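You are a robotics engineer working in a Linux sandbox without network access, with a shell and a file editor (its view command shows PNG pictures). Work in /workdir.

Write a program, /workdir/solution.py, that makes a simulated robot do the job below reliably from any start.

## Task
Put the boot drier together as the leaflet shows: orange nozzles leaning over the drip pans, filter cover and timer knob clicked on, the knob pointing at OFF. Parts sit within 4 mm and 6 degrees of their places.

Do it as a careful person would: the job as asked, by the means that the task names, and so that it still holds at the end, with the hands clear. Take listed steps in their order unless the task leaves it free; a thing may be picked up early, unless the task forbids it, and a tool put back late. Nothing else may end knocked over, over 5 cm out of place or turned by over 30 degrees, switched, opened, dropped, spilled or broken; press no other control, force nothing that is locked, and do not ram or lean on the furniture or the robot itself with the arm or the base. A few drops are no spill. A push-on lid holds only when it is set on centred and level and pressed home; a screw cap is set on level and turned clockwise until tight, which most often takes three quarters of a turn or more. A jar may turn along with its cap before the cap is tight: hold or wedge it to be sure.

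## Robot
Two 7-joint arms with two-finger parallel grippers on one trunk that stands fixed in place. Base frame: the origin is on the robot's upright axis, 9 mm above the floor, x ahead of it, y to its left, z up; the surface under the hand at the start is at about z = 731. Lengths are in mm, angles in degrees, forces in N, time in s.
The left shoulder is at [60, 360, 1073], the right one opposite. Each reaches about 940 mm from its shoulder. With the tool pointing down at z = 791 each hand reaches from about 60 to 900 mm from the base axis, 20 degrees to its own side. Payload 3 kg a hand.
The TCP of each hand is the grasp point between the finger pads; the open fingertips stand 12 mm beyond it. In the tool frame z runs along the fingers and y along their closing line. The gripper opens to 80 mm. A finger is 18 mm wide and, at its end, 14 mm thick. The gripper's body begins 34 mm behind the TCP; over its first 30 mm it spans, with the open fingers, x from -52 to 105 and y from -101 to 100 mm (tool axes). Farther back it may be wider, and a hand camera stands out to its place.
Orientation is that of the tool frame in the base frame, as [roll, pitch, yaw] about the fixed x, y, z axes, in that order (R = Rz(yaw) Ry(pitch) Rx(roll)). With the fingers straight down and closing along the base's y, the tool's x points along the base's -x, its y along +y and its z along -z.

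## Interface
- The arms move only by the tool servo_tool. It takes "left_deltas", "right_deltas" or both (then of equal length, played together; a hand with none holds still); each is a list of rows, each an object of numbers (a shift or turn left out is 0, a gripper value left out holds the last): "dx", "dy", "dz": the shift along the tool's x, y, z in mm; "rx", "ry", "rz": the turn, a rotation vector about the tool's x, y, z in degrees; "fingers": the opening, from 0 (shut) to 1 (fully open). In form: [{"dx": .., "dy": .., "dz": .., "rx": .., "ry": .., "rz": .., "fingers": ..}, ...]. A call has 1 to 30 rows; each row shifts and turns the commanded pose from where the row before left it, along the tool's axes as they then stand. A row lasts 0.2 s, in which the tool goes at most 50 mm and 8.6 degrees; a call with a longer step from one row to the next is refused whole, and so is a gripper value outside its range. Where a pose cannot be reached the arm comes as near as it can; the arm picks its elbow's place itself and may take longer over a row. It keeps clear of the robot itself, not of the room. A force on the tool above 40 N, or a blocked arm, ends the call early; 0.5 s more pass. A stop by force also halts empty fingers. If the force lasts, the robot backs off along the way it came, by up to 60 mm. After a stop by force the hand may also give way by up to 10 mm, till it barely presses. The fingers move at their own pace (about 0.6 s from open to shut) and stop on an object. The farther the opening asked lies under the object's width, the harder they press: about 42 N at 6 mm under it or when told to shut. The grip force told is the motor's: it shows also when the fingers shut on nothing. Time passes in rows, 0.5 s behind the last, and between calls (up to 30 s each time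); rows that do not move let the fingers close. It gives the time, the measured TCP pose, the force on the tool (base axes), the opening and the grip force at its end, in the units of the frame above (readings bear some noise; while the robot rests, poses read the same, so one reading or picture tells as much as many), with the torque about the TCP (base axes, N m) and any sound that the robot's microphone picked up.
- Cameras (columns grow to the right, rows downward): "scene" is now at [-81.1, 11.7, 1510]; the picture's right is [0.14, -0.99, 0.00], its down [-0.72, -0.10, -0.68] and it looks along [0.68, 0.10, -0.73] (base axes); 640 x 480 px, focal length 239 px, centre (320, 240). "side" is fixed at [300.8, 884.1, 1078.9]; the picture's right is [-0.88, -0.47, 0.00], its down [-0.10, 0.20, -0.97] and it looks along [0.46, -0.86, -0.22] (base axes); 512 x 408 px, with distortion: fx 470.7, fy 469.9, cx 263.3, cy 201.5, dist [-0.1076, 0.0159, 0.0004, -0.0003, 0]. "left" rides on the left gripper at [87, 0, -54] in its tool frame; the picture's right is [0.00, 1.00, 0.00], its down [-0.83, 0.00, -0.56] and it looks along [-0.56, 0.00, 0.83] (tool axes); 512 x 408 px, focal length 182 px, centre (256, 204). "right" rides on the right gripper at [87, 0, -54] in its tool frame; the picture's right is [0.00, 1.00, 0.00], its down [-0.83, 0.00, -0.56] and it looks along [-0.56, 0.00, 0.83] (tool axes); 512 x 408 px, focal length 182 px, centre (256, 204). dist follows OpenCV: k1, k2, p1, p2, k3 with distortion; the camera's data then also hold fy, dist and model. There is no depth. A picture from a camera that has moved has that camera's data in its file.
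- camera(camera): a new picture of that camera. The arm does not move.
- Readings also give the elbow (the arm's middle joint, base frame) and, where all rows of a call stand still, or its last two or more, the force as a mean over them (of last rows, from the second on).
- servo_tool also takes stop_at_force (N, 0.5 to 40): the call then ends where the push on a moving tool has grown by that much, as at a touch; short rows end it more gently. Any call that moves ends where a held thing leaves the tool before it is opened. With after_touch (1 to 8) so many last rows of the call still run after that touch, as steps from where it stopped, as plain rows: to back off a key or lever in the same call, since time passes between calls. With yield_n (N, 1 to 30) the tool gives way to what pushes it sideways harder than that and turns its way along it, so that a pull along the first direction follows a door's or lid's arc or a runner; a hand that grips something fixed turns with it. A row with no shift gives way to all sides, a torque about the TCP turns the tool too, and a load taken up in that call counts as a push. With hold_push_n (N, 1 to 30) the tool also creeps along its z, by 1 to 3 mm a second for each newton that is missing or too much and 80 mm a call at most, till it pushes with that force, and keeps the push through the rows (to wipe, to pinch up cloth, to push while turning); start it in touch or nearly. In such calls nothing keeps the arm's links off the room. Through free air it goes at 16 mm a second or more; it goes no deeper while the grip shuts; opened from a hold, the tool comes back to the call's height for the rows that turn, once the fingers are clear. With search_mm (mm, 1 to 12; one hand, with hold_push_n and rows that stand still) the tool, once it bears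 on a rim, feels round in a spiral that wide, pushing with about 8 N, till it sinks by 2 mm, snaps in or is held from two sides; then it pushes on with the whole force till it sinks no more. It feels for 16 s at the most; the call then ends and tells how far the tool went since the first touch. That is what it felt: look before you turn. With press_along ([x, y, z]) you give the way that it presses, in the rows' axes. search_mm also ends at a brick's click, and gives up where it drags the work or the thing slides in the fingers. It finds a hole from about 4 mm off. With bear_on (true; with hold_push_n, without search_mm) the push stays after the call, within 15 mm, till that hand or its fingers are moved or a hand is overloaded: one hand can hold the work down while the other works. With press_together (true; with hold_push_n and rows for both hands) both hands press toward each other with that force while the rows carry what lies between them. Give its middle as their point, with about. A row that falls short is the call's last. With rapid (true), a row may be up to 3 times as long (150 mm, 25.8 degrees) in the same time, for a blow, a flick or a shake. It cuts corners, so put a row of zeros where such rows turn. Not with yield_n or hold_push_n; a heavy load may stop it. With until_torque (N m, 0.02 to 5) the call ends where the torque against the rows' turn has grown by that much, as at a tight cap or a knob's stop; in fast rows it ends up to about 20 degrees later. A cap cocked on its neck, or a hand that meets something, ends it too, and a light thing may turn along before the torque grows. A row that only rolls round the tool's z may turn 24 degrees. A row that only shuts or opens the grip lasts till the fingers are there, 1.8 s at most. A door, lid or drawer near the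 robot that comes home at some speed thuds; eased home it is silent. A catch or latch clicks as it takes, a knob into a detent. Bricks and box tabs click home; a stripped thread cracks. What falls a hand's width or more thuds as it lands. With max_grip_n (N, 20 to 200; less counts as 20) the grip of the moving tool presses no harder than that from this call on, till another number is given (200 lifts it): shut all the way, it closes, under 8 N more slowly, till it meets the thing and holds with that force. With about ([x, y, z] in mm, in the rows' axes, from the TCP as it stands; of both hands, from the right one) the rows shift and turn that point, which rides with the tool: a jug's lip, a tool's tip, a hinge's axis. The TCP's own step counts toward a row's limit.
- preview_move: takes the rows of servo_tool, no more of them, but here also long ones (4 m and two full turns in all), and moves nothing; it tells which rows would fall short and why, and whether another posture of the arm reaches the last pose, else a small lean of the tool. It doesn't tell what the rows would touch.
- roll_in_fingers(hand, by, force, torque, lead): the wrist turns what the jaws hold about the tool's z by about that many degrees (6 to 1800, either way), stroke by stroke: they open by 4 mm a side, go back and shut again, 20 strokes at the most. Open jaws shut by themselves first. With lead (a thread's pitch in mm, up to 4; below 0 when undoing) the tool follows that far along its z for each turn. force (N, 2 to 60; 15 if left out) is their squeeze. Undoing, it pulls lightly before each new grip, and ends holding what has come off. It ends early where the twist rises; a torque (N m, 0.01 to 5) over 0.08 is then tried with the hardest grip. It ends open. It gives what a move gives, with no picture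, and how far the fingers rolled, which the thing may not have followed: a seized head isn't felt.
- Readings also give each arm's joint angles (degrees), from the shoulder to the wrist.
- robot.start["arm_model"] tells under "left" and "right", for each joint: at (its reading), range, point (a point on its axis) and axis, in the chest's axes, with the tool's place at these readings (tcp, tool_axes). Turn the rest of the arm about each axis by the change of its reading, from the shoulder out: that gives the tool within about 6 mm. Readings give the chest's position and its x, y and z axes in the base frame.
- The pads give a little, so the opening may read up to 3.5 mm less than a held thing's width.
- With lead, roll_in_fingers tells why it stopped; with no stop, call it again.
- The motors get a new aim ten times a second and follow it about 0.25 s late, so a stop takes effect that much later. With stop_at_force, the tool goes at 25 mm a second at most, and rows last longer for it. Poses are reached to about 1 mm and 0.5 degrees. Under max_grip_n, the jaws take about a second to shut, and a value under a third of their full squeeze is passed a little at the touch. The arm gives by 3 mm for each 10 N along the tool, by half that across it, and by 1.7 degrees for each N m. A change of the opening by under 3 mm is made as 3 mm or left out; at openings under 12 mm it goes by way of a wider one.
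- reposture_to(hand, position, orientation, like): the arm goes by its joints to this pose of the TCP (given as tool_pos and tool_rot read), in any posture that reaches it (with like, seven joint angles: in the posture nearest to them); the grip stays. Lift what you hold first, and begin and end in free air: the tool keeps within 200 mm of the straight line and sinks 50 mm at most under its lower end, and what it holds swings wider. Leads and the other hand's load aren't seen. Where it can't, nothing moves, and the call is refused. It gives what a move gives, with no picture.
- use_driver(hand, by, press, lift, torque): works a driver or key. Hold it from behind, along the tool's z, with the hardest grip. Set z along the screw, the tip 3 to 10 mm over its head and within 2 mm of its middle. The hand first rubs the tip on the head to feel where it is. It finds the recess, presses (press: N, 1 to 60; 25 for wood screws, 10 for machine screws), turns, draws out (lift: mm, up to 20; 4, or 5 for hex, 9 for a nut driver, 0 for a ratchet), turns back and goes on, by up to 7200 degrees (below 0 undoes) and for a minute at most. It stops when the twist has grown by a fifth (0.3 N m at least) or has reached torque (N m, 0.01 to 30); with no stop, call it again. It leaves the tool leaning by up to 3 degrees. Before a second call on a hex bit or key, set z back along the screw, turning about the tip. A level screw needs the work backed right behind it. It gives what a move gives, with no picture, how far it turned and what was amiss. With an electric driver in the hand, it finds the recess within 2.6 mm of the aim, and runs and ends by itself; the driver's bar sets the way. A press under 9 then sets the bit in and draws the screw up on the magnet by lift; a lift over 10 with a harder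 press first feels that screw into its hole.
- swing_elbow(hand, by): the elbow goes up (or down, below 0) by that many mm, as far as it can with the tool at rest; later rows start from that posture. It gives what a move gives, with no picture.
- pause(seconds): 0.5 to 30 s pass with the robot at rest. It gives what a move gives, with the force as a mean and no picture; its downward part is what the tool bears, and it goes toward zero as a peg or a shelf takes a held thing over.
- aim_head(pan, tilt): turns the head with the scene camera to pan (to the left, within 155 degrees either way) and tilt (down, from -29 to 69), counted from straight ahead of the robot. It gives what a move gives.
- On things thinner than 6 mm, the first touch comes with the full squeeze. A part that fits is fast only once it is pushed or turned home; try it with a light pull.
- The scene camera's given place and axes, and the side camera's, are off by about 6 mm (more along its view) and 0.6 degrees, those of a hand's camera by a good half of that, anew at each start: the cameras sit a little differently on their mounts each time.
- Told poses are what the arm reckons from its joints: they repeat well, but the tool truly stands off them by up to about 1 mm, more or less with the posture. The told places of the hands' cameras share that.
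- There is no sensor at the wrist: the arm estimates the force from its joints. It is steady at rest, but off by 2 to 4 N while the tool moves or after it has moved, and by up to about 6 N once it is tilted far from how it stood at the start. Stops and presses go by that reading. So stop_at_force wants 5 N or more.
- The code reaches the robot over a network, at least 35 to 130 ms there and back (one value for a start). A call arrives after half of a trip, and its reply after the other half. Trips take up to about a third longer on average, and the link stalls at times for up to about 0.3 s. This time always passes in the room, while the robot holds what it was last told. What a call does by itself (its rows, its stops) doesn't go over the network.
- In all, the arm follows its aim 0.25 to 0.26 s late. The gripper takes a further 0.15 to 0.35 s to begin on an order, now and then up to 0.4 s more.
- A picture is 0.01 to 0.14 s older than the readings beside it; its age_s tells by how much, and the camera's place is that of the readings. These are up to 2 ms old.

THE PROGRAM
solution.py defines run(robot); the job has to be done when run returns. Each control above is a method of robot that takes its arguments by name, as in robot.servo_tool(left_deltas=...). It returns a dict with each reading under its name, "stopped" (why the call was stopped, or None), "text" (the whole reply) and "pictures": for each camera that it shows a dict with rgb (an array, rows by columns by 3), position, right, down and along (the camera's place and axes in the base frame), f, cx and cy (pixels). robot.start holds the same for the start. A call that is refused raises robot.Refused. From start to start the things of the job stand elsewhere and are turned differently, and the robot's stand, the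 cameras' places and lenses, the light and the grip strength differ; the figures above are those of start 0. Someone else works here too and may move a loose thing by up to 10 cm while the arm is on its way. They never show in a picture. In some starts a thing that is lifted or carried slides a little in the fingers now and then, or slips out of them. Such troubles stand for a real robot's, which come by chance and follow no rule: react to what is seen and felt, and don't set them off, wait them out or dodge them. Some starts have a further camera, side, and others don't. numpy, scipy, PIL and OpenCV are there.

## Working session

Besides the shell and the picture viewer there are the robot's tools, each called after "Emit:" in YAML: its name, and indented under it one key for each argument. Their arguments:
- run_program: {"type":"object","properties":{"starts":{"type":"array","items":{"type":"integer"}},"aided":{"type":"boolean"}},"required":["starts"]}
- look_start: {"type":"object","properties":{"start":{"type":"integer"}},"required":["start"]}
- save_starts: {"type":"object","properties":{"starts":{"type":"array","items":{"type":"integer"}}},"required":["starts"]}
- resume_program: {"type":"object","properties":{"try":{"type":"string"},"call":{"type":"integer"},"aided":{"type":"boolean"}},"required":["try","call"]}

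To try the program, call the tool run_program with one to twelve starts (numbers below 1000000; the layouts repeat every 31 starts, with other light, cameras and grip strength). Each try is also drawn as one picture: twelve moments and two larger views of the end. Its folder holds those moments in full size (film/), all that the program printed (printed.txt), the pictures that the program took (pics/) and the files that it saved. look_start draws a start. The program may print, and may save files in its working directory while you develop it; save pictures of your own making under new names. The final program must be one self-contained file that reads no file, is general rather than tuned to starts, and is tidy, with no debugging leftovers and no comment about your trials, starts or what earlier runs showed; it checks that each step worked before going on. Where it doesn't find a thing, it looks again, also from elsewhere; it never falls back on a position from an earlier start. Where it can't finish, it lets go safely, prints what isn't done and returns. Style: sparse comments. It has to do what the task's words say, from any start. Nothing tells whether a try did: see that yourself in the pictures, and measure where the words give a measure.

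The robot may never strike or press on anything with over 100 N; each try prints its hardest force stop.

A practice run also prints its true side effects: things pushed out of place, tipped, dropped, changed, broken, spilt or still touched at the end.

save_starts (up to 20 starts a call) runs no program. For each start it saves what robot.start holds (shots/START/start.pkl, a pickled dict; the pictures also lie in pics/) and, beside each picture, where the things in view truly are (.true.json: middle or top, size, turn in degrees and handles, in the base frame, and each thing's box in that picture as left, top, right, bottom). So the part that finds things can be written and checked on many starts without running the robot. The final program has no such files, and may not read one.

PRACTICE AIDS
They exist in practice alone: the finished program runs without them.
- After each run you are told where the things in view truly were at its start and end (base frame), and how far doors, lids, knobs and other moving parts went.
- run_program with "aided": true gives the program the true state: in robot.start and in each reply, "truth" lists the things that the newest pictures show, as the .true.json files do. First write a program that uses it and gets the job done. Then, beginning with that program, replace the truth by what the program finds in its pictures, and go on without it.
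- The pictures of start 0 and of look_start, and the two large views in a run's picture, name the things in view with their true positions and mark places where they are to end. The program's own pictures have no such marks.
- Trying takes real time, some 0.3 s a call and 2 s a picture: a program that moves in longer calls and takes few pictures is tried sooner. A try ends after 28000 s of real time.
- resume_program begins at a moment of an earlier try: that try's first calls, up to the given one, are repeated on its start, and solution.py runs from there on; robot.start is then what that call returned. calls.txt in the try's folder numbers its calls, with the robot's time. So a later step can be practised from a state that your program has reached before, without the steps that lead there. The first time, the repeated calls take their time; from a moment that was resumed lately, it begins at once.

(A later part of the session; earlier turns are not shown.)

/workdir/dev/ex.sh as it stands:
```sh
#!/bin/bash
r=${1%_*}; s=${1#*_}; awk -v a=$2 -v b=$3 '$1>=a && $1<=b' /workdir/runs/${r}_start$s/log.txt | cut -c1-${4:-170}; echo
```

Emit:
run_program:
  starts: [396,397,398,399,400,401,402,403,404,405,406,407]
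  aided: true

```text
start 396: the program ran to its end; ended at 750 s after 414 calls; force stops 0; side effects: none; picture: runs/038_start396/film.png
truly, at the start (base frame, mm): drier unit middle [725.0, 34.0, 767.0], turned -82.0 degrees; boot duct middle [722.0, 303.0, 779.0], turned -121.0 degrees; boot nozzle middle [613.0, 344.0, 776.0], turned -21.0 degrees; glove duct middle [821.0, 404.0, 759.0], turned 102.0 degrees; glove paddle middle [792.0, 240.0, 777.0], turned -63.0 degrees; drip pan middle [485.0, 216.0, 740.0], turned -173.0 degrees; boot duct middle [727.0, -157.0, 779.0], turned 127.0 degrees; boot nozzle middle [837.0, -298.0, 776.0], turned -98.0 degrees; glove duct middle [642.0, -158.0, 759.0], turned 33.0 degrees; glove paddle middle [860.0, -40.0, 777.0], turned -165.0 degrees; drip pan middle [527.0, -76.0, 740.0], turned 27.0 degrees; air filter middle [570.0, 200.0, 742.0], turned 155.0 degrees; cedar block middle [718.0, -257.0, 744.0], turned -5.0 degrees; filter cover middle [565.0, 31.0, 745.0], turned 143.0 degrees; timer knob middle [528.0, -178.0, 741.0], turned 44.0 degrees
truly, at the end (base frame, mm): drier unit middle [725.0, 35.0, 767.0], turned -82.0 degrees; boot duct middle [757.0, 150.0, 832.0], turned -81.0 degrees; boot nozzle middle [743.0, 149.0, 906.0], turned -81.0 degrees; glove duct middle [773.0, 80.0, 812.0], turned 99.0 degrees; glove paddle middle [773.0, 81.0, 869.0], turned -81.0 degrees; drip pan middle [672.0, 133.0, 793.0], turned -81.0 degrees; boot duct middle [788.0, -67.0, 832.0], turned 99.0 degrees; boot nozzle middle [775.0, -69.0, 906.0], turned -81.0 degrees; glove duct middle [784.0, 5.0, 812.0], turned -81.0 degrees; glove paddle middle [784.0, 5.0, 869.0], turned -81.0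 degrees; drip pan middle [703.0, -75.0, 793.0], turned -81.0 degrees; air filter middle [679.0, 58.0, 797.0], turned 99.0 degrees; cedar block middle [733.0, 36.0, 797.0], turned 63.0 degrees; filter cover middle [679.0, 58.0, 798.0], turned -81.0 degrees; timer knob middle [685.0, -12.0, 794.0], turned -82.0 degrees
177 the drip pan isn't where it was

start 397: the program ran to its end; ended at 1232 s after 621 calls; force stops 0; side effects: none; picture: runs/038_start397/film.png
truly, at the start (base frame, mm): drier unit middle [703.0, 43.0, 779.0], turned -85.0 degrees; boot duct middle [442.0, 112.0, 791.0], turned -167.0 degrees; boot nozzle middle [806.0, 344.0, 789.0], turned -3.0 degrees; glove duct middle [735.0, 232.0, 771.0], turned -14.0 degrees; glove paddle middle [523.0, 286.0, 790.0], turned -49.0 degrees; drip pan middle [604.0, 233.0, 753.0], turned -83.0 degrees; boot duct middle [447.0, -41.0, 791.0], turned -6.0 degrees; boot nozzle middle [650.0, -325.0, 789.0], turned -97.0 degrees; glove duct middle [556.0, -288.0, 771.0], turned -50.0 degrees; glove paddle middle [681.0, -227.0, 790.0], turned -115.0 degrees; drip pan middle [545.0, -174.0, 753.0], turned -105.0 degrees; air filter middle [561.0, 105.0, 755.0], turned -92.0 degrees; cedar block middle [405.0, -199.0, 757.0], turned 177.0 degrees; filter cover middle [532.0, -38.0, 758.0], turned 158.0 degrees; timer knob middle [657.0, -158.0, 754.0], turned 94.0 degrees
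truly, at the end (base frame, mm): drier unit middle [703.0, 43.0, 779.0], turned -85.0 degrees; boot duct middle [742.0, 157.0, 844.0], turned -85.0 degrees; boot nozzle middle [729.0, 155.0, 919.0], turned -85.0 degrees; glove duct middle [760.0, 10.0, 824.0], turned 95.0 degrees; glove paddle middle [754.0, 85.0, 882.0], turned -86.0 degrees; drip pan middle [656.0, 145.0, 806.0], turned -85.0 degrees; boot duct middle [761.0, -63.0, 844.0], turned -85.0 degrees; boot nozzle middle [748.0, -64.0, 919.0], turned -85.0 degrees; glove duct middle [754.0, 85.0, 824.0], turned -86.0 degrees; glove paddle middle [760.0, 10.0, 882.0], turned 95.0 degrees; drip pan middle [674.0, -66.0, 806.0], turned -85.0 degrees; air filter middle [659.0, 69.0, 809.0], turned 95.0 degrees; cedar block middle [711.0, 43.0, 810.0], turned -85.0 degrees; filter cover middle [659.0, 69.0, 811.0], turned -85.0 degrees; timer knob middle [661.0, -1.0, 807.0], turned -84.0 degrees; splash guard middle [605.0, -897.0, 755.0], turned -88.0 degrees
88 things have changed round the timer knob
365 the boot nozzle left the fingers
419 the boot nozzle doesn't sit as it should
444 the boot nozzle left the fingers
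465 the boot nozzle left the fingers
573 the boot nozzle doesn't sit as it should

start 398: the program ran to its end; ended at 812 s after 409 calls; force stops 0; side effects: none; picture: runs/038_start398/film.png
truly, at the start (base frame, mm): drier unit middle [717.0, 116.0, 770.0], turned -97.0 degrees; boot duct middle [864.0, 96.0, 782.0], turned -4.0 degrees; boot nozzle middle [772.0, 360.0, 780.0], turned 16.0 degrees; glove duct middle [894.0, 303.0, 762.0], turned 43.0 degrees; glove paddle middle [711.0, 331.0, 781.0], turned -98.0 degrees; drip pan middle [548.0, 320.0, 744.0], turned 24.0 degrees; boot duct middle [659.0, -77.0, 782.0], turned 103.0 degrees; boot nozzle middle [701.0, -197.0, 780.0], turned -106.0 degrees; glove duct middle [572.0, 35.0, 762.0], turned 110.0 degrees; glove paddle middle [702.0, -322.0, 781.0], turned 72.0 degrees; drip pan middle [574.0, -98.0, 744.0], turned -84.0 degrees; air filter middle [536.0, 163.0, 746.0], turned -32.0 degrees; cedar block middle [449.0, 47.0, 748.0], turned 95.0 degrees; filter cover middle [565.0, 99.0, 749.0], turned 175.0 degrees; timer knob middle [561.0, -241.0, 745.0], turned 79.0 degrees
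truly, at the end (base frame, mm): drier unit middle [716.0, 116.0, 770.0], turned -97.0 degrees; boot duct middle [777.0, 219.0, 835.0], turned -96.0 degrees; boot nozzle middle [764.0, 221.0, 910.0], turned -96.0 degrees; glove duct middle [765.0, 72.0, 815.0], turned 84.0 degrees; glove paddle middle [774.0, 147.0, 873.0], turned -97.0 degrees; drip pan middle [690.0, 225.0, 797.0], turned -97.0 degrees; boot duct middle [750.0, 1.0, 835.0], turned 83.0 degrees; boot nozzle middle [737.0, 2.0, 910.0], turned -97.0 degrees; glove duct middle [774.0, 147.0, 815.0], turned -97.0 degrees; glove paddle middle [766.0, 72.0, 873.0], turned 84.0 degrees; drip pan middle [665.0, 16.0, 797.0], turned -97.0 degrees; air filter middle [678.0, 150.0, 799.0], turned -97.0 degrees; cedar block middle [724.0, 115.0, 801.0], turned 92.0 degrees; filter cover middle [678.0, 151.0, 802.0], turned -97.0 degrees; timer knob middle [666.0, 82.0, 798.0], turned -96.0 degrees; splash guard middle [565.0, -822.0, 746.0], turned -95.0 degrees
89 things have changed round the timer knob
190 the drip pan doesn't sit as it should

start 399: the program ran to its end; ended at 777 s after 416 calls; force stops 0; side effects: none; picture: runs/038_start399/film.png
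truly, at the start (base frame, mm): drier unit middle [705.0, 111.0, 770.0], turned -95.0 degrees; boot duct middle [495.0, 303.0, 782.0], turned -159.0 degrees; boot nozzle middle [719.0, 395.0, 780.0], turned 87.0 degrees; glove duct middle [761.0, 324.0, 762.0], turned -29.0 degrees; glove paddle middle [677.0, 476.0, 781.0], turned -1.0 degrees; drip pan middle [602.0, 391.0, 744.0], turned -173.0 degrees; boot duct middle [725.0, -95.0, 782.0], turned 124.0 degrees; boot nozzle middle [620.0, -108.0, 780.0], turned 3.0 degrees; glove duct middle [861.0, 237.0, 762.0], turned -17.0 degrees; glove paddle middle [500.0, 93.0, 781.0], turned -5.0 degrees; drip pan middle [548.0, -13.0, 744.0], turned -178.0 degrees; air filter middle [545.0, 197.0, 746.0], turned -62.0 degrees; cedar block middle [605.0, -219.0, 748.0], turned 25.0 degrees; filter cover middle [464.0, 171.0, 749.0], turned 94.0 degrees; timer knob middle [465.0, -55.0, 745.0], turned -164.0 degrees; leaflet middle [963.0, -136.0, 868.0], turned -89.0 degrees
truly, at the end (base frame, mm): drier unit middle [705.0, 111.0, 770.0], turned -95.0 degrees; boot duct middle [762.0, 216.0, 835.0], turned -96.0 degrees; boot nozzle middle [749.0, 217.0, 910.0], turned -96.0 degrees; glove duct middle [755.0, 68.0, 815.0], turned -95.0 degrees; glove paddle middle [755.0, 68.0, 873.0], turned -95.0 degrees; drip pan middle [676.0, 220.0, 797.0], turned 85.0 degrees; boot duct middle [743.0, -2.0, 835.0], turned 85.0 degrees; boot nozzle middle [729.0, -1.0, 910.0], turned -95.0 degrees; glove duct middle [762.0, 144.0, 815.0], turned -95.0 degrees; glove paddle middle [763.0, 143.0, 873.0], turned 85.0 degrees; drip pan middle [658.0, 9.0, 797.0], turned -95.0 degrees; air filter middle [666.0, 145.0, 801.0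], turned -96.0 degrees; cedar block middle [712.0, 110.0, 801.0], turned -82.0 degrees; filter cover middle [666.0, 145.0, 802.0], turned 85.0 degrees; timer knob middle [655.0, 75.0, 798.0], turned -95.0 degrees; splash guard middle [520.0, -785.0, 746.0], turned -98.0 degrees

start 400: the program ran to its end; ended at 769 s after 411 calls; force stops 0; side effects: none; picture: runs/038_start400/film.png
truly, at the start (base frame, mm): drier unit middle [703.0, 116.0, 769.0], turned -84.0 degrees; boot duct middle [499.0, 448.0, 781.0], turned 151.0 degrees; boot nozzle middle [812.0, 339.0, 778.0], turned 167.0 degrees; glove duct middle [842.0, 157.0, 761.0], turned -26.0 degrees; glove paddle middle [563.0, 369.0, 779.0], turned 130.0 degrees; drip pan middle [415.0, 203.0, 742.0], turned -14.0 degrees; boot duct middle [798.0, -135.0, 781.0], turned -70.0 degrees; boot nozzle middle [770.0, -264.0, 778.0], turned -42.0 degrees; glove duct middle [789.0, -192.0, 761.0], turned 101.0 degrees; glove paddle middle [643.0, -166.0, 779.0], turned -10.0 degrees; drip pan middle [501.0, -131.0, 742.0], turned 96.0 degrees; air filter middle [466.0, 119.0, 744.0], turned 4.0 degrees; cedar block middle [862.0, 16.0, 746.0], turned 102.0 degrees; filter cover middle [486.0, -38.0, 748.0], turned 61.0 degrees; timer knob middle [525.0, -199.0, 743.0], turned 175.0 degrees
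truly, at the end (base frame, mm): drier unit middle [673.0, 109.0, 769.0], turned -84.0 degrees; boot duct middle [709.0, 224.0, 834.0], turned -84.0 degrees; boot nozzle middle [696.0, 222.0, 908.0], turned -84.0 degrees; glove duct middle [723.0, 152.0, 814.0], turned 96.0 degrees; glove paddle middle [723.0, 152.0, 871.0], turned 96.0 degrees; drip pan middle [624.0, 210.0, 795.0], turned 96.0 degrees; boot duct middle [733.0, 5.0, 834.0], turned -84.0 degrees; boot nozzle middle [719.0, 4.0, 908.0], turned -85.0 degrees; glove duct middle [731.0, 78.0, 814.0], turned 96.0 degrees; glove paddle middle [731.0, 78.0, 871.0], turned -83.0 degrees; drip pan middle [646.0, 0.0, 795.0], turned 97.0 degrees; air filter middle [629.0, 134.0, 799.0], turned 96.0 degrees; cedar block middle [681.0, 110.0, 799.0], turned -16.0 degrees; filter cover middle [628.0, 135.0, 801.0], turned -84.0 degrees; timer knob middle [632.0, 65.0, 797.0], turned -85.0 degrees; splash guard middle [780.0, -854.0, 744.0], turned -81.0 degrees

start 401: the program ran to its end; ended at 765 s after 398 calls; force stops 0; side effects: none; picture: runs/038_start401/film.png
truly, at the start (base frame, mm): drier unit middle [769.0, 116.0, 766.0], turned -89.0 degrees; boot duct middle [634.0, 190.0, 778.0], turned -94.0 degrees; boot nozzle middle [600.0, 333.0, 775.0], turned 51.0 degrees; glove duct middle [625.0, 249.0, 758.0], turned 112.0 degrees; glove paddle middle [778.0, 374.0, 776.0], turned 41.0 degrees; drip pan middle [466.0, 166.0, 739.0], turned -12.0 degrees; boot duct middle [801.0, -96.0, 778.0], turned 156.0 degrees; boot nozzle middle [741.0, -324.0, 775.0], turned -164.0 degrees; glove duct middle [646.0, -267.0, 758.0], turned -14.0 degrees; glove paddle middle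 [637.0, -44.0, 776.0], turned -163.0 degrees; drip pan middle [616.0, -126.0, 739.0], turned -4.0 degrees; air filter middle [623.0, 23.0, 741.0], turned -105.0 degrees; cedar block middle [433.0, 84.0, 743.0], turned -99.0 degrees; filter cover middle [514.0, 70.0, 744.0], turned 176.0 degrees; timer knob middle [563.0, -240.0, 740.0], turned 125.0 degrees
truly, at the end (base frame, mm): drier unit middle [769.0, 116.0, 766.0], turned -89.0 degrees; boot duct middle [816.0, 227.0, 831.0], turned 91.0 degrees; boot nozzle middle [802.0, 226.0, 905.0], turned -88.0 degrees; glove duct middle [823.0, 155.0, 811.0], turned 91.0 degrees; glove paddle middle [824.0, 78.0, 868.0], turned -90.0 degrees; drip pan middle [730.0, 222.0, 792.0], turned 91.0 degrees; boot duct middle [818.0, 7.0, 831.0], turned 91.0 degrees; boot nozzle middle [805.0, 6.0, 905.0], turned -89.0 degrees; glove duct middle [823.0, 79.0, 811.0], turned -89.0 degrees; glove paddle middle [823.0, 155.0, 868.0], turned -89.0 degrees; drip pan middle [731.0, 11.0, 792.0], turned -90.0 degrees; air filter middle [727.0, 146.0, 794.0], turned -89.0 degrees; cedar block middle [777.0, 117.0, 796.0], turned -131.0 degrees; filter cover middle [726.0, 146.0, 797.0], turned -89.0 degrees; timer knob middle [723.0, 76.0, 793.0], turned -92.0 degrees; splash guard middle [658.0, -862.0, 741.0], turned -88.0 degrees
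211 the glove duct isn't where it was

start 402: the program ran to its end; ended at 705 s after 389 calls; force stops 0; side effects: none; picture: runs/038_start402/film.png
truly, at the start (base frame, mm): drier unit middle [719.0, -4.0, 782.0], turned -89.0 degrees; boot duct middle [780.0, 271.0, 794.0], turned -158.0 degrees; boot nozzle middle [643.0, 223.0, 792.0], turned -170.0 degrees; glove duct middle [849.0, 145.0, 774.0], turned -76.0 degrees; glove paddle middle [534.0, 257.0, 793.0], turned 27.0 degrees; drip pan middle [548.0, 164.0, 756.0], turned -97.0 degrees; boot duct middle [594.0, -135.0, 794.0], turned -172.0 degrees; boot nozzle middle [620.0, -307.0, 792.0], turned -46.0 degrees; glove duct middle [592.0, -78.0, 774.0], turned 88.0 degrees; glove paddle middle [669.0, -200.0, 793.0], turned -24.0 degrees; drip pan middle [456.0, -125.0, 756.0], turned -18.0 degrees; air filter middle [447.0, 80.0, 758.0], turned -101.0 degrees; cedar block middle [659.0, -409.0, 760.0], turned 85.0 degrees; filter cover middle [437.0, -31.0, 761.0], turned 165.0 degrees; timer knob middle [490.0, -215.0, 757.0], turned -62.0 degrees; leaflet middle [974.0, -315.0, 879.0], turned -96.0 degrees
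truly, at the end (base frame, mm): drier unit middle [719.0, -4.0, 782.0], turned -89.0 degrees; boot duct middle [765.0, 106.0, 847.0], turned -89.0 degrees; boot nozzle middle [751.0, 106.0, 922.0], turned -90.0 degrees; glove duct middle [774.0, -42.0, 827.0], turned -89.0 degrees; glove paddle middle [772.0, 34.0, 885.0], turned 91.0 degrees; drip pan middle [679.0, 101.0, 809.0], turned 91.0 degrees; boot duct middle [768.0, -114.0, 847.0], turned 91.0 degrees; boot nozzle middle [755.0, -114.0, 922.0], turned -89.0 degrees; glove duct middle [772.0, 34.0, 827.0], turned 91.0 degrees; glove paddle middle [773.0, -42.0, 885.0], turned -90.0 degrees; drip pan middle [683.0, -110.0, 809.0], turned 91.0 degrees; air filter middle [677.0, 25.0, 813.0], turned 91.0 degrees; cedar block middle [727.0, -5.0, 813.0], turned 126.0 degrees; filter cover middle [676.0, 25.0, 814.0], turned 91.0 degrees; timer knob middle [673.0, -45.0, 810.0], turned -89.0 degrees; splash guard middle [633.0, -968.0, 758.0], turned -89.0 degrees

start 403: the program ran to its end; ended at 769 s after 433 calls; force stops 0; side effects: none; picture: runs/038_start403/film.png
truly, at the start (base frame, mm): drier unit middle [802.0, 125.0, 767.0], turned -91.0 degrees; boot duct middle [831.0, 449.0, 780.0], turned -89.0 degrees; boot nozzle middle [967.0, 296.0, 777.0], turned -45.0 degrees; glove duct middle [627.0, 127.0, 760.0], turned -172.0 degrees; glove paddle middle [627.0, 276.0, 778.0], turned -66.0 degrees; drip pan middle [777.0, 368.0, 741.0], turned -141.0 degrees; boot duct middle [815.0, -129.0, 780.0], turned -61.0 degrees; boot nozzle middle [864.0, -285.0, 777.0], turned -154.0 degrees; glove duct middle [487.0, -157.0, 760.0], turned -149.0 degrees; glove paddle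 middle [676.0, -169.0, 778.0], turned 8.0 degrees; drip pan middle [539.0, -51.0, 741.0], turned -105.0 degrees; air filter middle [627.0, 186.0, 743.0], turned 140.0 degrees; cedar block middle [753.0, -95.0, 745.0], turned 64.0 degrees; filter cover middle [663.0, 24.0, 746.0], turned -97.0 degrees; timer knob middle [675.0, -93.0, 742.0], turned -48.0 degrees
truly, at the end (base frame, mm): drier unit middle [802.0, 125.0, 767.0], turned -91.0 degrees; boot duct middle [852.0, 233.0, 832.0], turned 89.0 degrees; boot nozzle middle [839.0, 234.0, 907.0], turned -91.0 degrees; glove duct middle [855.0, 85.0, 812.0], turned -92.0 degrees; glove paddle middle [856.0, 162.0, 870.0], turned 89.0 degrees; drip pan middle [762.0, 21.0, 794.0], turned 89.0 degrees; boot duct middle [847.0, 14.0, 832.0], turned -91.0 degrees; boot nozzle middle [834.0, 14.0, 907.0], turned -91.0 degrees; glove duct middle [856.0, 162.0, 812.0], turned 89.0 degrees; glove paddle middle [854.0, 86.0, 870.0], turned 89.0 degrees; drip pan middle [767.0, 231.0, 794.0], turned -92.0 degrees; air filter middle [761.0, 156.0, 798.0], turned -91.0 degrees; cedar block middle [809.0, 124.0, 798.0], turned 51.0 degrees; filter cover middle [760.0, 156.0, 799.0], turned 89.0 degrees; timer knob middle [755.0, 86.0, 795.0], turned -90.0 degrees; splash guard middle [715.0, -812.0, 743.0], turned -90.0 degrees
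182 the glove duct isn't where it was

start 404: the program ran to its end; ended at 782 s after 403 calls; force stops 0; side effects: none; picture: runs/038_start404/film.png
truly, at the start (base frame, mm): drier unit middle [648.0, 77.0, 770.0], turned -88.0 degrees; boot duct middle [590.0, 364.0, 782.0], turned -127.0 degrees; boot nozzle middle [733.0, 275.0, 779.0], turned -127.0 degrees; glove duct middle [493.0, 148.0, 762.0], turned -8.0 degrees; glove paddle middle [857.0, 304.0, 780.0], turned 118.0 degrees; drip pan middle [478.0, 217.0, 743.0], turned -102.0 degrees; boot duct middle [826.0, 91.0, 782.0], turned 128.0 degrees; boot nozzle middle [807.0, -181.0, 779.0], turned 69.0 degrees; glove duct middle [807.0, -46.0, 762.0], turned -105.0 degrees; glove paddle middle [696.0, -187.0, 780.0], turned -47.0 degrees; drip pan middle [512.0, -154.0, 743.0], turned -84.0 degrees; air filter middle [424.0, 87.0, 745.0], turned 22.0 degrees; cedar block middle [411.0, -126.0, 747.0], turned 77.0 degrees; filter cover middle [484.0, 11.0, 748.0], turned -73.0 degrees; timer knob middle [699.0, -269.0, 744.0], turned 18.0 degrees
truly, at the end (base frame, mm): drier unit middle [648.0, 77.0, 770.0], turned -88.0 degrees; boot duct middle [701.0, -31.0, 835.0], turned 92.0 degrees; boot nozzle middle [678.0, 188.0, 909.0], turned -87.0 degrees; glove duct middle [701.0, 117.0, 815.0], turned -88.0 degrees; glove paddle middle [702.0, 117.0, 872.0], turned 92.0 degrees; drip pan middle [614.0, -28.0, 796.0], turned 92.0 degrees; boot duct middle [692.0, 189.0, 835.0], turned 93.0 degrees; boot nozzle middle [688.0, -32.0, 909.0], turned -88.0 degrees; glove duct middle [704.0, 41.0, 815.0], turned -87.0 degrees; glove paddle middle [703.0, 41.0, 872.0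], turned 93.0 degrees; drip pan middle [607.0, 181.0, 796.0], turned -88.0 degrees; air filter middle [605.0, 105.0, 800.0], turned -88.0 degrees; cedar block middle [656.0, 78.0, 800.0], turned -33.0 degrees; filter cover middle [605.0, 106.0, 801.0], turned -88.0 degrees; timer knob middle [604.0, 36.0, 797.0], turned -89.0 degrees; splash guard middle [595.0, -849.0, 745.0], turned -90.0 degrees
221 the glove duct left the fingers

start 405: the program ran to its end; ended at 970 s after 514 calls; force stops 0; side effects: none; picture: runs/038_start405/film.png
truly, at the start (base frame, mm): drier unit middle [667.0, 175.0, 773.0], turned -86.0 degrees; boot duct middle [454.0, 285.0, 785.0], turned 131.0 degrees; boot nozzle middle [669.0, 503.0, 783.0], turned -4.0 degrees; glove duct middle [858.0, 126.0, 765.0], turned 73.0 degrees; glove paddle middle [718.0, 371.0, 784.0], turned 138.0 degrees; drip pan middle [536.0, 435.0, 747.0], turned -144.0 degrees; boot duct middle [763.0, -41.0, 785.0], turned -21.0 degrees; boot nozzle middle [797.0, -163.0, 783.0], turned -72.0 degrees; glove duct middle [431.0, -17.0, 765.0], turned 153.0 degrees; glove paddle middle [616.0, -231.0, 784.0], turned -58.0 degrees; drip pan middle [559.0, -36.0, 747.0], turned 165.0 degrees; air filter middle [483.0, 202.0, 749.0], turned -95.0 degrees; cedar block middle [696.0, -264.0, 751.0], turned 162.0 degrees; filter cover middle [443.0, 107.0, 752.0], turned 132.0 degrees; timer knob middle [710.0, -160.0, 748.0], turned 4.0 degrees
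truly, at the end (base frame, mm): drier unit middle [667.0, 174.0, 773.0], turned -86.0 degrees; boot duct middle [724.0, 68.0, 838.0], turned 94.0 degrees; boot nozzle middle [694.0, 286.0, 913.0], turned -86.0 degrees; glove duct middle [718.0, 217.0, 818.0], turned -85.0 degrees; glove paddle middle [718.0, 217.0, 876.0], turned 95.0 degrees; drip pan middle [621.0, 277.0, 800.0], turned -85.0 degrees; boot duct middle [707.0, 288.0, 838.0], turned -86.0 degrees; boot nozzle middle [710.0, 68.0, 913.0], turned -86.0 degrees; glove duct middle [724.0, 141.0, 818.0], turned -86.0 degrees; glove paddle middle [725.0, 142.0, 876.0], turned -86.0 degrees; drip pan middle [637.0, 66.0, 800.0], turned 94.0 degrees; air filter middle [623.0, 201.0, 804.0], turned -86.0 degrees; cedar block middle [675.0, 175.0, 804.0], turned -47.0 degrees; filter cover middle [623.0, 201.0, 805.0], turned 94.0 degrees; timer knob middle [624.0, 131.0, 801.0], turned -85.0 degrees; splash guard middle [702.0, -778.0, 749.0], turned -85.0 degrees
35 the air filter isn't where it was
144 the cedar block left the fingers
208 the drip pan isn't where it was
431 the boot nozzle left the fingers
465 the boot nozzle doesn't sit as it should

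start 406: the program ran to its end; ended at 748 s after 397 calls; force stops 0; side effects: none; picture: runs/038_start406/film.png
truly, at the start (base frame, mm): drier unit middle [674.0, 23.0, 770.0], turned -88.0 degrees; boot duct middle [673.0, 237.0, 782.0], turned -24.0 degrees; boot nozzle middle [765.0, 245.0, 779.0], turned -37.0 degrees; glove duct middle [876.0, 21.0, 762.0], turned 93.0 degrees; glove paddle middle [679.0, 389.0, 780.0], turned -94.0 degrees; drip pan middle [389.0, 215.0, 743.0], turned -91.0 degrees; boot duct middle [598.0, -367.0, 782.0], turned 41.0 degrees; boot nozzle middle [596.0, -227.0, 779.0], turned 56.0 degrees; glove duct middle [828.0, -289.0, 762.0], turned -56.0 degrees; glove paddle middle [490.0, -42.0, 780.0], turned 127.0 degrees; drip pan middle [542.0, -123.0, 743.0], turned 80.0 degrees; air filter middle [524.0, 59.0, 745.0], turned -65.0 degrees; cedar block middle [712.0, -186.0, 747.0], turned 125.0 degrees; filter cover middle [407.0, 87.0, 748.0], turned 149.0 degrees; timer knob middle [545.0, -301.0, 744.0], turned 39.0 degrees
truly, at the end (base frame, mm): drier unit middle [674.0, 23.0, 770.0], turned -88.0 degrees; boot duct middle [718.0, 135.0, 835.0], turned 92.0 degrees; boot nozzle middle [705.0, 135.0, 909.0], turned -88.0 degrees; glove duct middle [730.0, -13.0, 815.0], turned 91.0 degrees; glove paddle middle [727.0, 64.0, 872.0], turned -88.0 degrees; drip pan middle [632.0, 126.0, 796.0], turned -88.0 degrees; boot duct middle [727.0, -85.0, 835.0], turned -88.0 degrees; boot nozzle middle [714.0, -86.0, 909.0], turned -88.0 degrees; glove duct middle [727.0, 64.0, 815.0], turned -88.0 degrees; glove paddle middle [730.0, -13.0, 872.0], turned 91.0 degrees; drip pan middle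 [640.0, -83.0, 796.0], turned -89.0 degrees; air filter middle [631.0, 51.0, 800.0], turned -88.0 degrees; cedar block middle [683.0, 24.0, 800.0], turned -135.0 degrees; filter cover middle [631.0, 52.0, 801.0], turned 92.0 degrees; timer knob middle [630.0, -19.0, 797.0], turned -88.0 degrees; splash guard middle [636.0, -909.0, 745.0], turned -88.0 degrees
141 the drip pan isn't where it was

start 407: the program ran to its end; ended at 792 s after 419 calls; force stops 0; side effects: none; picture: runs/038_start407/film.png
truly, at the start (base frame, mm): drier unit middle [718.0, 118.0, 782.0], turned -85.0 degrees; boot duct middle [860.0, 257.0, 795.0], turned 14.0 degrees; boot nozzle middle [696.0, 486.0, 792.0], turned -153.0 degrees; glove duct middle [815.0, 324.0, 775.0], turned -6.0 degrees; glove paddle middle [663.0, 333.0, 793.0], turned -144.0 degrees; drip pan middle [525.0, 312.0, 756.0], turned 125.0 degrees; boot duct middle [721.0, -79.0, 795.0], turned -57.0 degrees; boot nozzle middle [815.0, -160.0, 792.0], turned -31.0 degrees; glove duct middle [640.0, -106.0, 775.0], turned 77.0 degrees; glove paddle middle [783.0, -255.0, 793.0], turned -149.0 degrees; drip pan middle [525.0, -40.0, 756.0], turned -147.0 degrees; air filter middle [450.0, 171.0, 758.0], turned -134.0 degrees; cedar block middle [719.0, -255.0, 760.0], turned 138.0 degrees; filter cover middle [453.0, 63.0, 761.0], turned 63.0 degrees; timer knob middle [548.0, -205.0, 757.0], turned 56.0 degrees
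truly, at the end (base frame, mm): drier unit middle [718.0, 118.0, 782.0], turned -85.0 degrees; boot duct middle [756.0, 232.0, 847.0], turned -85.0 degrees; boot nozzle middle [742.0, 231.0, 922.0], turned -85.0 degrees; glove duct middle [768.0, 161.0, 827.0], turned -86.0 degrees; glove paddle middle [769.0, 161.0, 885.0], turned 94.0 degrees; drip pan middle [671.0, 220.0, 809.0], turned 95.0 degrees; boot duct middle [775.0, 13.0, 847.0], turned -85.0 degrees; boot nozzle middle [762.0, 12.0, 922.0], turned -85.0 degrees; glove duct middle [775.0, 85.0, 827.0], turned 95.0 degrees; glove paddle middle [775.0, 85.0, 885.0], turned 95.0 degrees; drip pan middle [689.0, 10.0, 809.0], turned 95.0 degrees; air filter middle [674.0, 145.0, 813.0], turned -85.0 degrees; cedar block middle [725.0, 119.0, 813.0], turned 112.0 degrees; filter cover middle [673.0, 145.0, 814.0], turned -85.0 degrees; timer knob middle [675.0, 75.0, 810.0], turned -85.0 degrees; splash guard middle [748.0, -807.0, 758.0], turned -83.0 degrees
228 the glove duct isn't where it was
```

```bash
cd /workdir && export OMP_NUM_THREADS=1; python dev/ev.py 038 2>&1 | grep calls | cut -c1-220
```

```text
038_start396 415 calls 750.0 s 16 carries 8 slid? 16 ['timer knob 1.0 z0.7 y0 t0']
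038_start397 622 calls 1232.0 s 21 carries 15 slid? 16 ['timer knob 0.4 z0.7 y1 t0']
038_start398 410 calls 811.9 s 15 carries 12 slid? 16 ['timer knob 0.5 z0.7 y1 t0']
038_start399 417 calls 776.9 s 16 carries 16 slid? 16 ['timer knob 0.7 z0.7 y0 t0']
038_start400 412 calls 769.1 s 15 carries 13 slid? 16 ['timer knob 0.8 z1.7 y-1 t0']
038_start401 399 calls 764.8 s 15 carries 11 slid? 16 ['timer knob 1.1 z0.7 y-3 t0']
038_start402 390 calls 704.9 s 14 carries 10 slid? 16 ['timer knob 0.7 z0.7 y0 t0']
038_start403 434 calls 769.0 s 17 carries 11 slid? 16 ['timer knob 0.4 z0.7 y1 t0']
038_start404 404 calls 781.7 s 15 carries 14 slid? 16 ['timer knob 0.8 z0.7 y-1 t0']
038_start405 515 calls 970.4 s 20 carries 15 slid? 16 ['glove paddle 2.6 z0.7 y0 t0', 'timer knob 0.1 z0.7 y1 t0']
038_start406 398 calls 748.4 s 15 carries 13 slid? 16 ['timer knob 0.7 z0.7 y0 t0']
038_start407 420 calls 792.3 s 16 carries 13 slid? 16 ['timer knob 1.1 z0.7 y0 t0']
```

```bash
cd /workdir && export OMP_NUM_THREADS=1; dev/ex.sh 038_397 350 621 140 | grep "CARRY\|PRINT\|FOUND \[(\|DRAG"; dev/ex.sh 038_398 178 204 140 | grep -v WAYUP; grep "mark\|settle kn" runs/038_start401/log.txt | cut -c1-80;  dev/ex.sh 038_405 420 500 140 | grep "CARRY\|PRINT\|FOUND \[(\|DRAG"
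```

```text
351 CARRY boot nozzle left cost 19 w 31 43.0 at [807. 344. 788.] lean 0 0 seat [ -0. -22.  71.]
365 PRINT the boot nozzle left the fingers
377    FOUND [('no', [857.0, 401.0, 766.0], [0.0, -0.73, -0.68], (3, 133))] missing [] 3.7s
377 CARRY boot nozzle left cost 66 w 34 46.0 at [858. 401. 766.] lean 2 2 [480. 100. 766.] [-0.  -9.9 22.1]
398 CARRY boot nozzle left cost 37 w 31 43.0 at [480. 100. 766.] lean 44 60 [480. 100. 806.] [ -0. -29.  67.]
419 PRINT the boot nozzle doesn't sit as it should
433    FOUND [('no', [527.0, 123.0, 763.0], [0.0, 0.94, 0.33], (1, 70))] missing [] 2.0s
433 CARRY boot nozzle left cost 59 w 34 46.0 at [526. 123. 763.] lean 5 4 [480. 120. 764.] [ 0.  13.3 35.6]
444 PRINT the boot nozzle left the fingers
457    FOUND [('no', [551.0, 146.0, 760.0], [0.99, 0.13, -0.04], (2, 94))] missing [] 2.0s
457 CARRY boot nozzle left cost 103 w 44 56.0 at [552. 146. 760.] lean 19 65 [480. 140. 790.] [22.3  0.  34. ]
465 PRINT the boot nozzle left the fingers
505    FOUND [('no', [554.0, 139.0, 759.0], [1.0, 0.01, -0.05], (2, 94))] missing [] 7.9s
533    FOUND [('no', [556.0, 139.0, 759.0], [1.0, 0.0, -0.05], (3, 94))] missing [] 2.1s
533 DRAG boot nozzle [555. 139. 759.] [-74.   0.   0.]
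552    FOUND [('no', [485.0, 141.0, 759.0], [1.0, 0.0, -0.04], (4, 94))] missing [] 2.1s
552 CARRY boot nozzle left cost 49 w 44 56.0 at [485. 141. 759.] lean 18 65 [480. 140. 789.] [14.1  0.  31.8]
573 PRINT the boot nozzle doesn't sit as it should
586    FOUND [('no', [480.0, 132.0, 788.0], [-0.0, 0.0, 1.0], (2, 0))] missing [] 2.3s
586 CARRY boot nozzle left cost 19 w 31 43.0 at [480. 132. 788.] lean 0 0 seat [ -0. -22.  71.]
181    see [-0.3 -0.8 -0.8] U74 pa95 ce83 kn93 bd93 no89 gd63 co90 ('held', [0.2, -0.0, -0.0], [0.0, -0.0, 0.1])
184    see [-0.7 -0.2 -1.2] U72 pa88 ce91 kn78 bd90 no90 gd82 co86 ('held', [-0.3, -0.1, 0.0], [-0.0, 0.0, -0.0])
186    !  3 (right hand): it sank and bears again, or is held from two sides; the com [-4.0, -1.0, -4.3]
186    push 5.0 -> 0.5 True [0.4 0.1 0.1]
187    settle pa 0.0 0.0 True
190    see [-0.5 -0.2 -1.1] U76 pa92 ce86 bd95 kn91 bd94 no83 gd76 co91
190    settle pa 3.0 0.7 False
190 PRINT the drip pan doesn't sit as it should
204    see [-0.8 -0.1 -0.6] U75 pa84 ce87 bd92 kn81 bd84 no80 gd86 co89
204    settle pa 1.1 0.1 True
204    FOUND [('pa', [665.0, 15.0, 795.0], [-0.0, -0.0, 1.0], (3, 0))] missing [] 1.4s
204    FOUND [] missing [] 0.0s
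204    see [ 0.1  0.  -0.1] U76 pa88 ce88 bd92 kn83 bd85 no80 gd86 co89 pa89
204    FOUND [] missing [] 0.0s
204    see [ 0. -0. -0.] U76 pa91 ce88 bd92 kn83 bd85 no80 gd86 co90 pa89
204 CARRY glove duct left cost 16 w 30 42.0 at [572.  34. 761.] lean 0 0 seat [-0. -0. 46.]

28    mark 0.33 -21.0 yaw 126.4 [125.0]
88    mark 0.43 -3.2 yaw 126.3 [125.0]
102    settle kn 0.0 0.0 False
105    mark 0.34 -1.3 yaw -91.0 [-91.0]
114    mark 0.35 0.1 yaw -91.2 [-92.0]
114    settle kn 0.3 2.0 True
396    mark 0.39 0.0 yaw -91.2 [-92.0]
431 PRINT the boot nozzle left the fingers
445    FOUND [('no', [561.0, 566.0, 754.0], [1.0, 0.0, -0.04], (2, 94))] missing [] 2.0s
445 CARRY boot nozzle left cost 49 w 44 56.0 at [562. 564. 754.] lean 18 65 [440. 260. 783.] [14.1  0.  31.8]
465 PRINT the boot nozzle doesn't sit as it should
478    FOUND [('no', [440.0, 252.0, 782.0], [0.0, 0.0, 1.0], (2, 0))] missing [] 2.2s
478 CARRY boot nozzle left cost 21 w 31 43.0 at [440. 252. 782.] lean 15 15 seat [  0.  -20.8  71.3]
```

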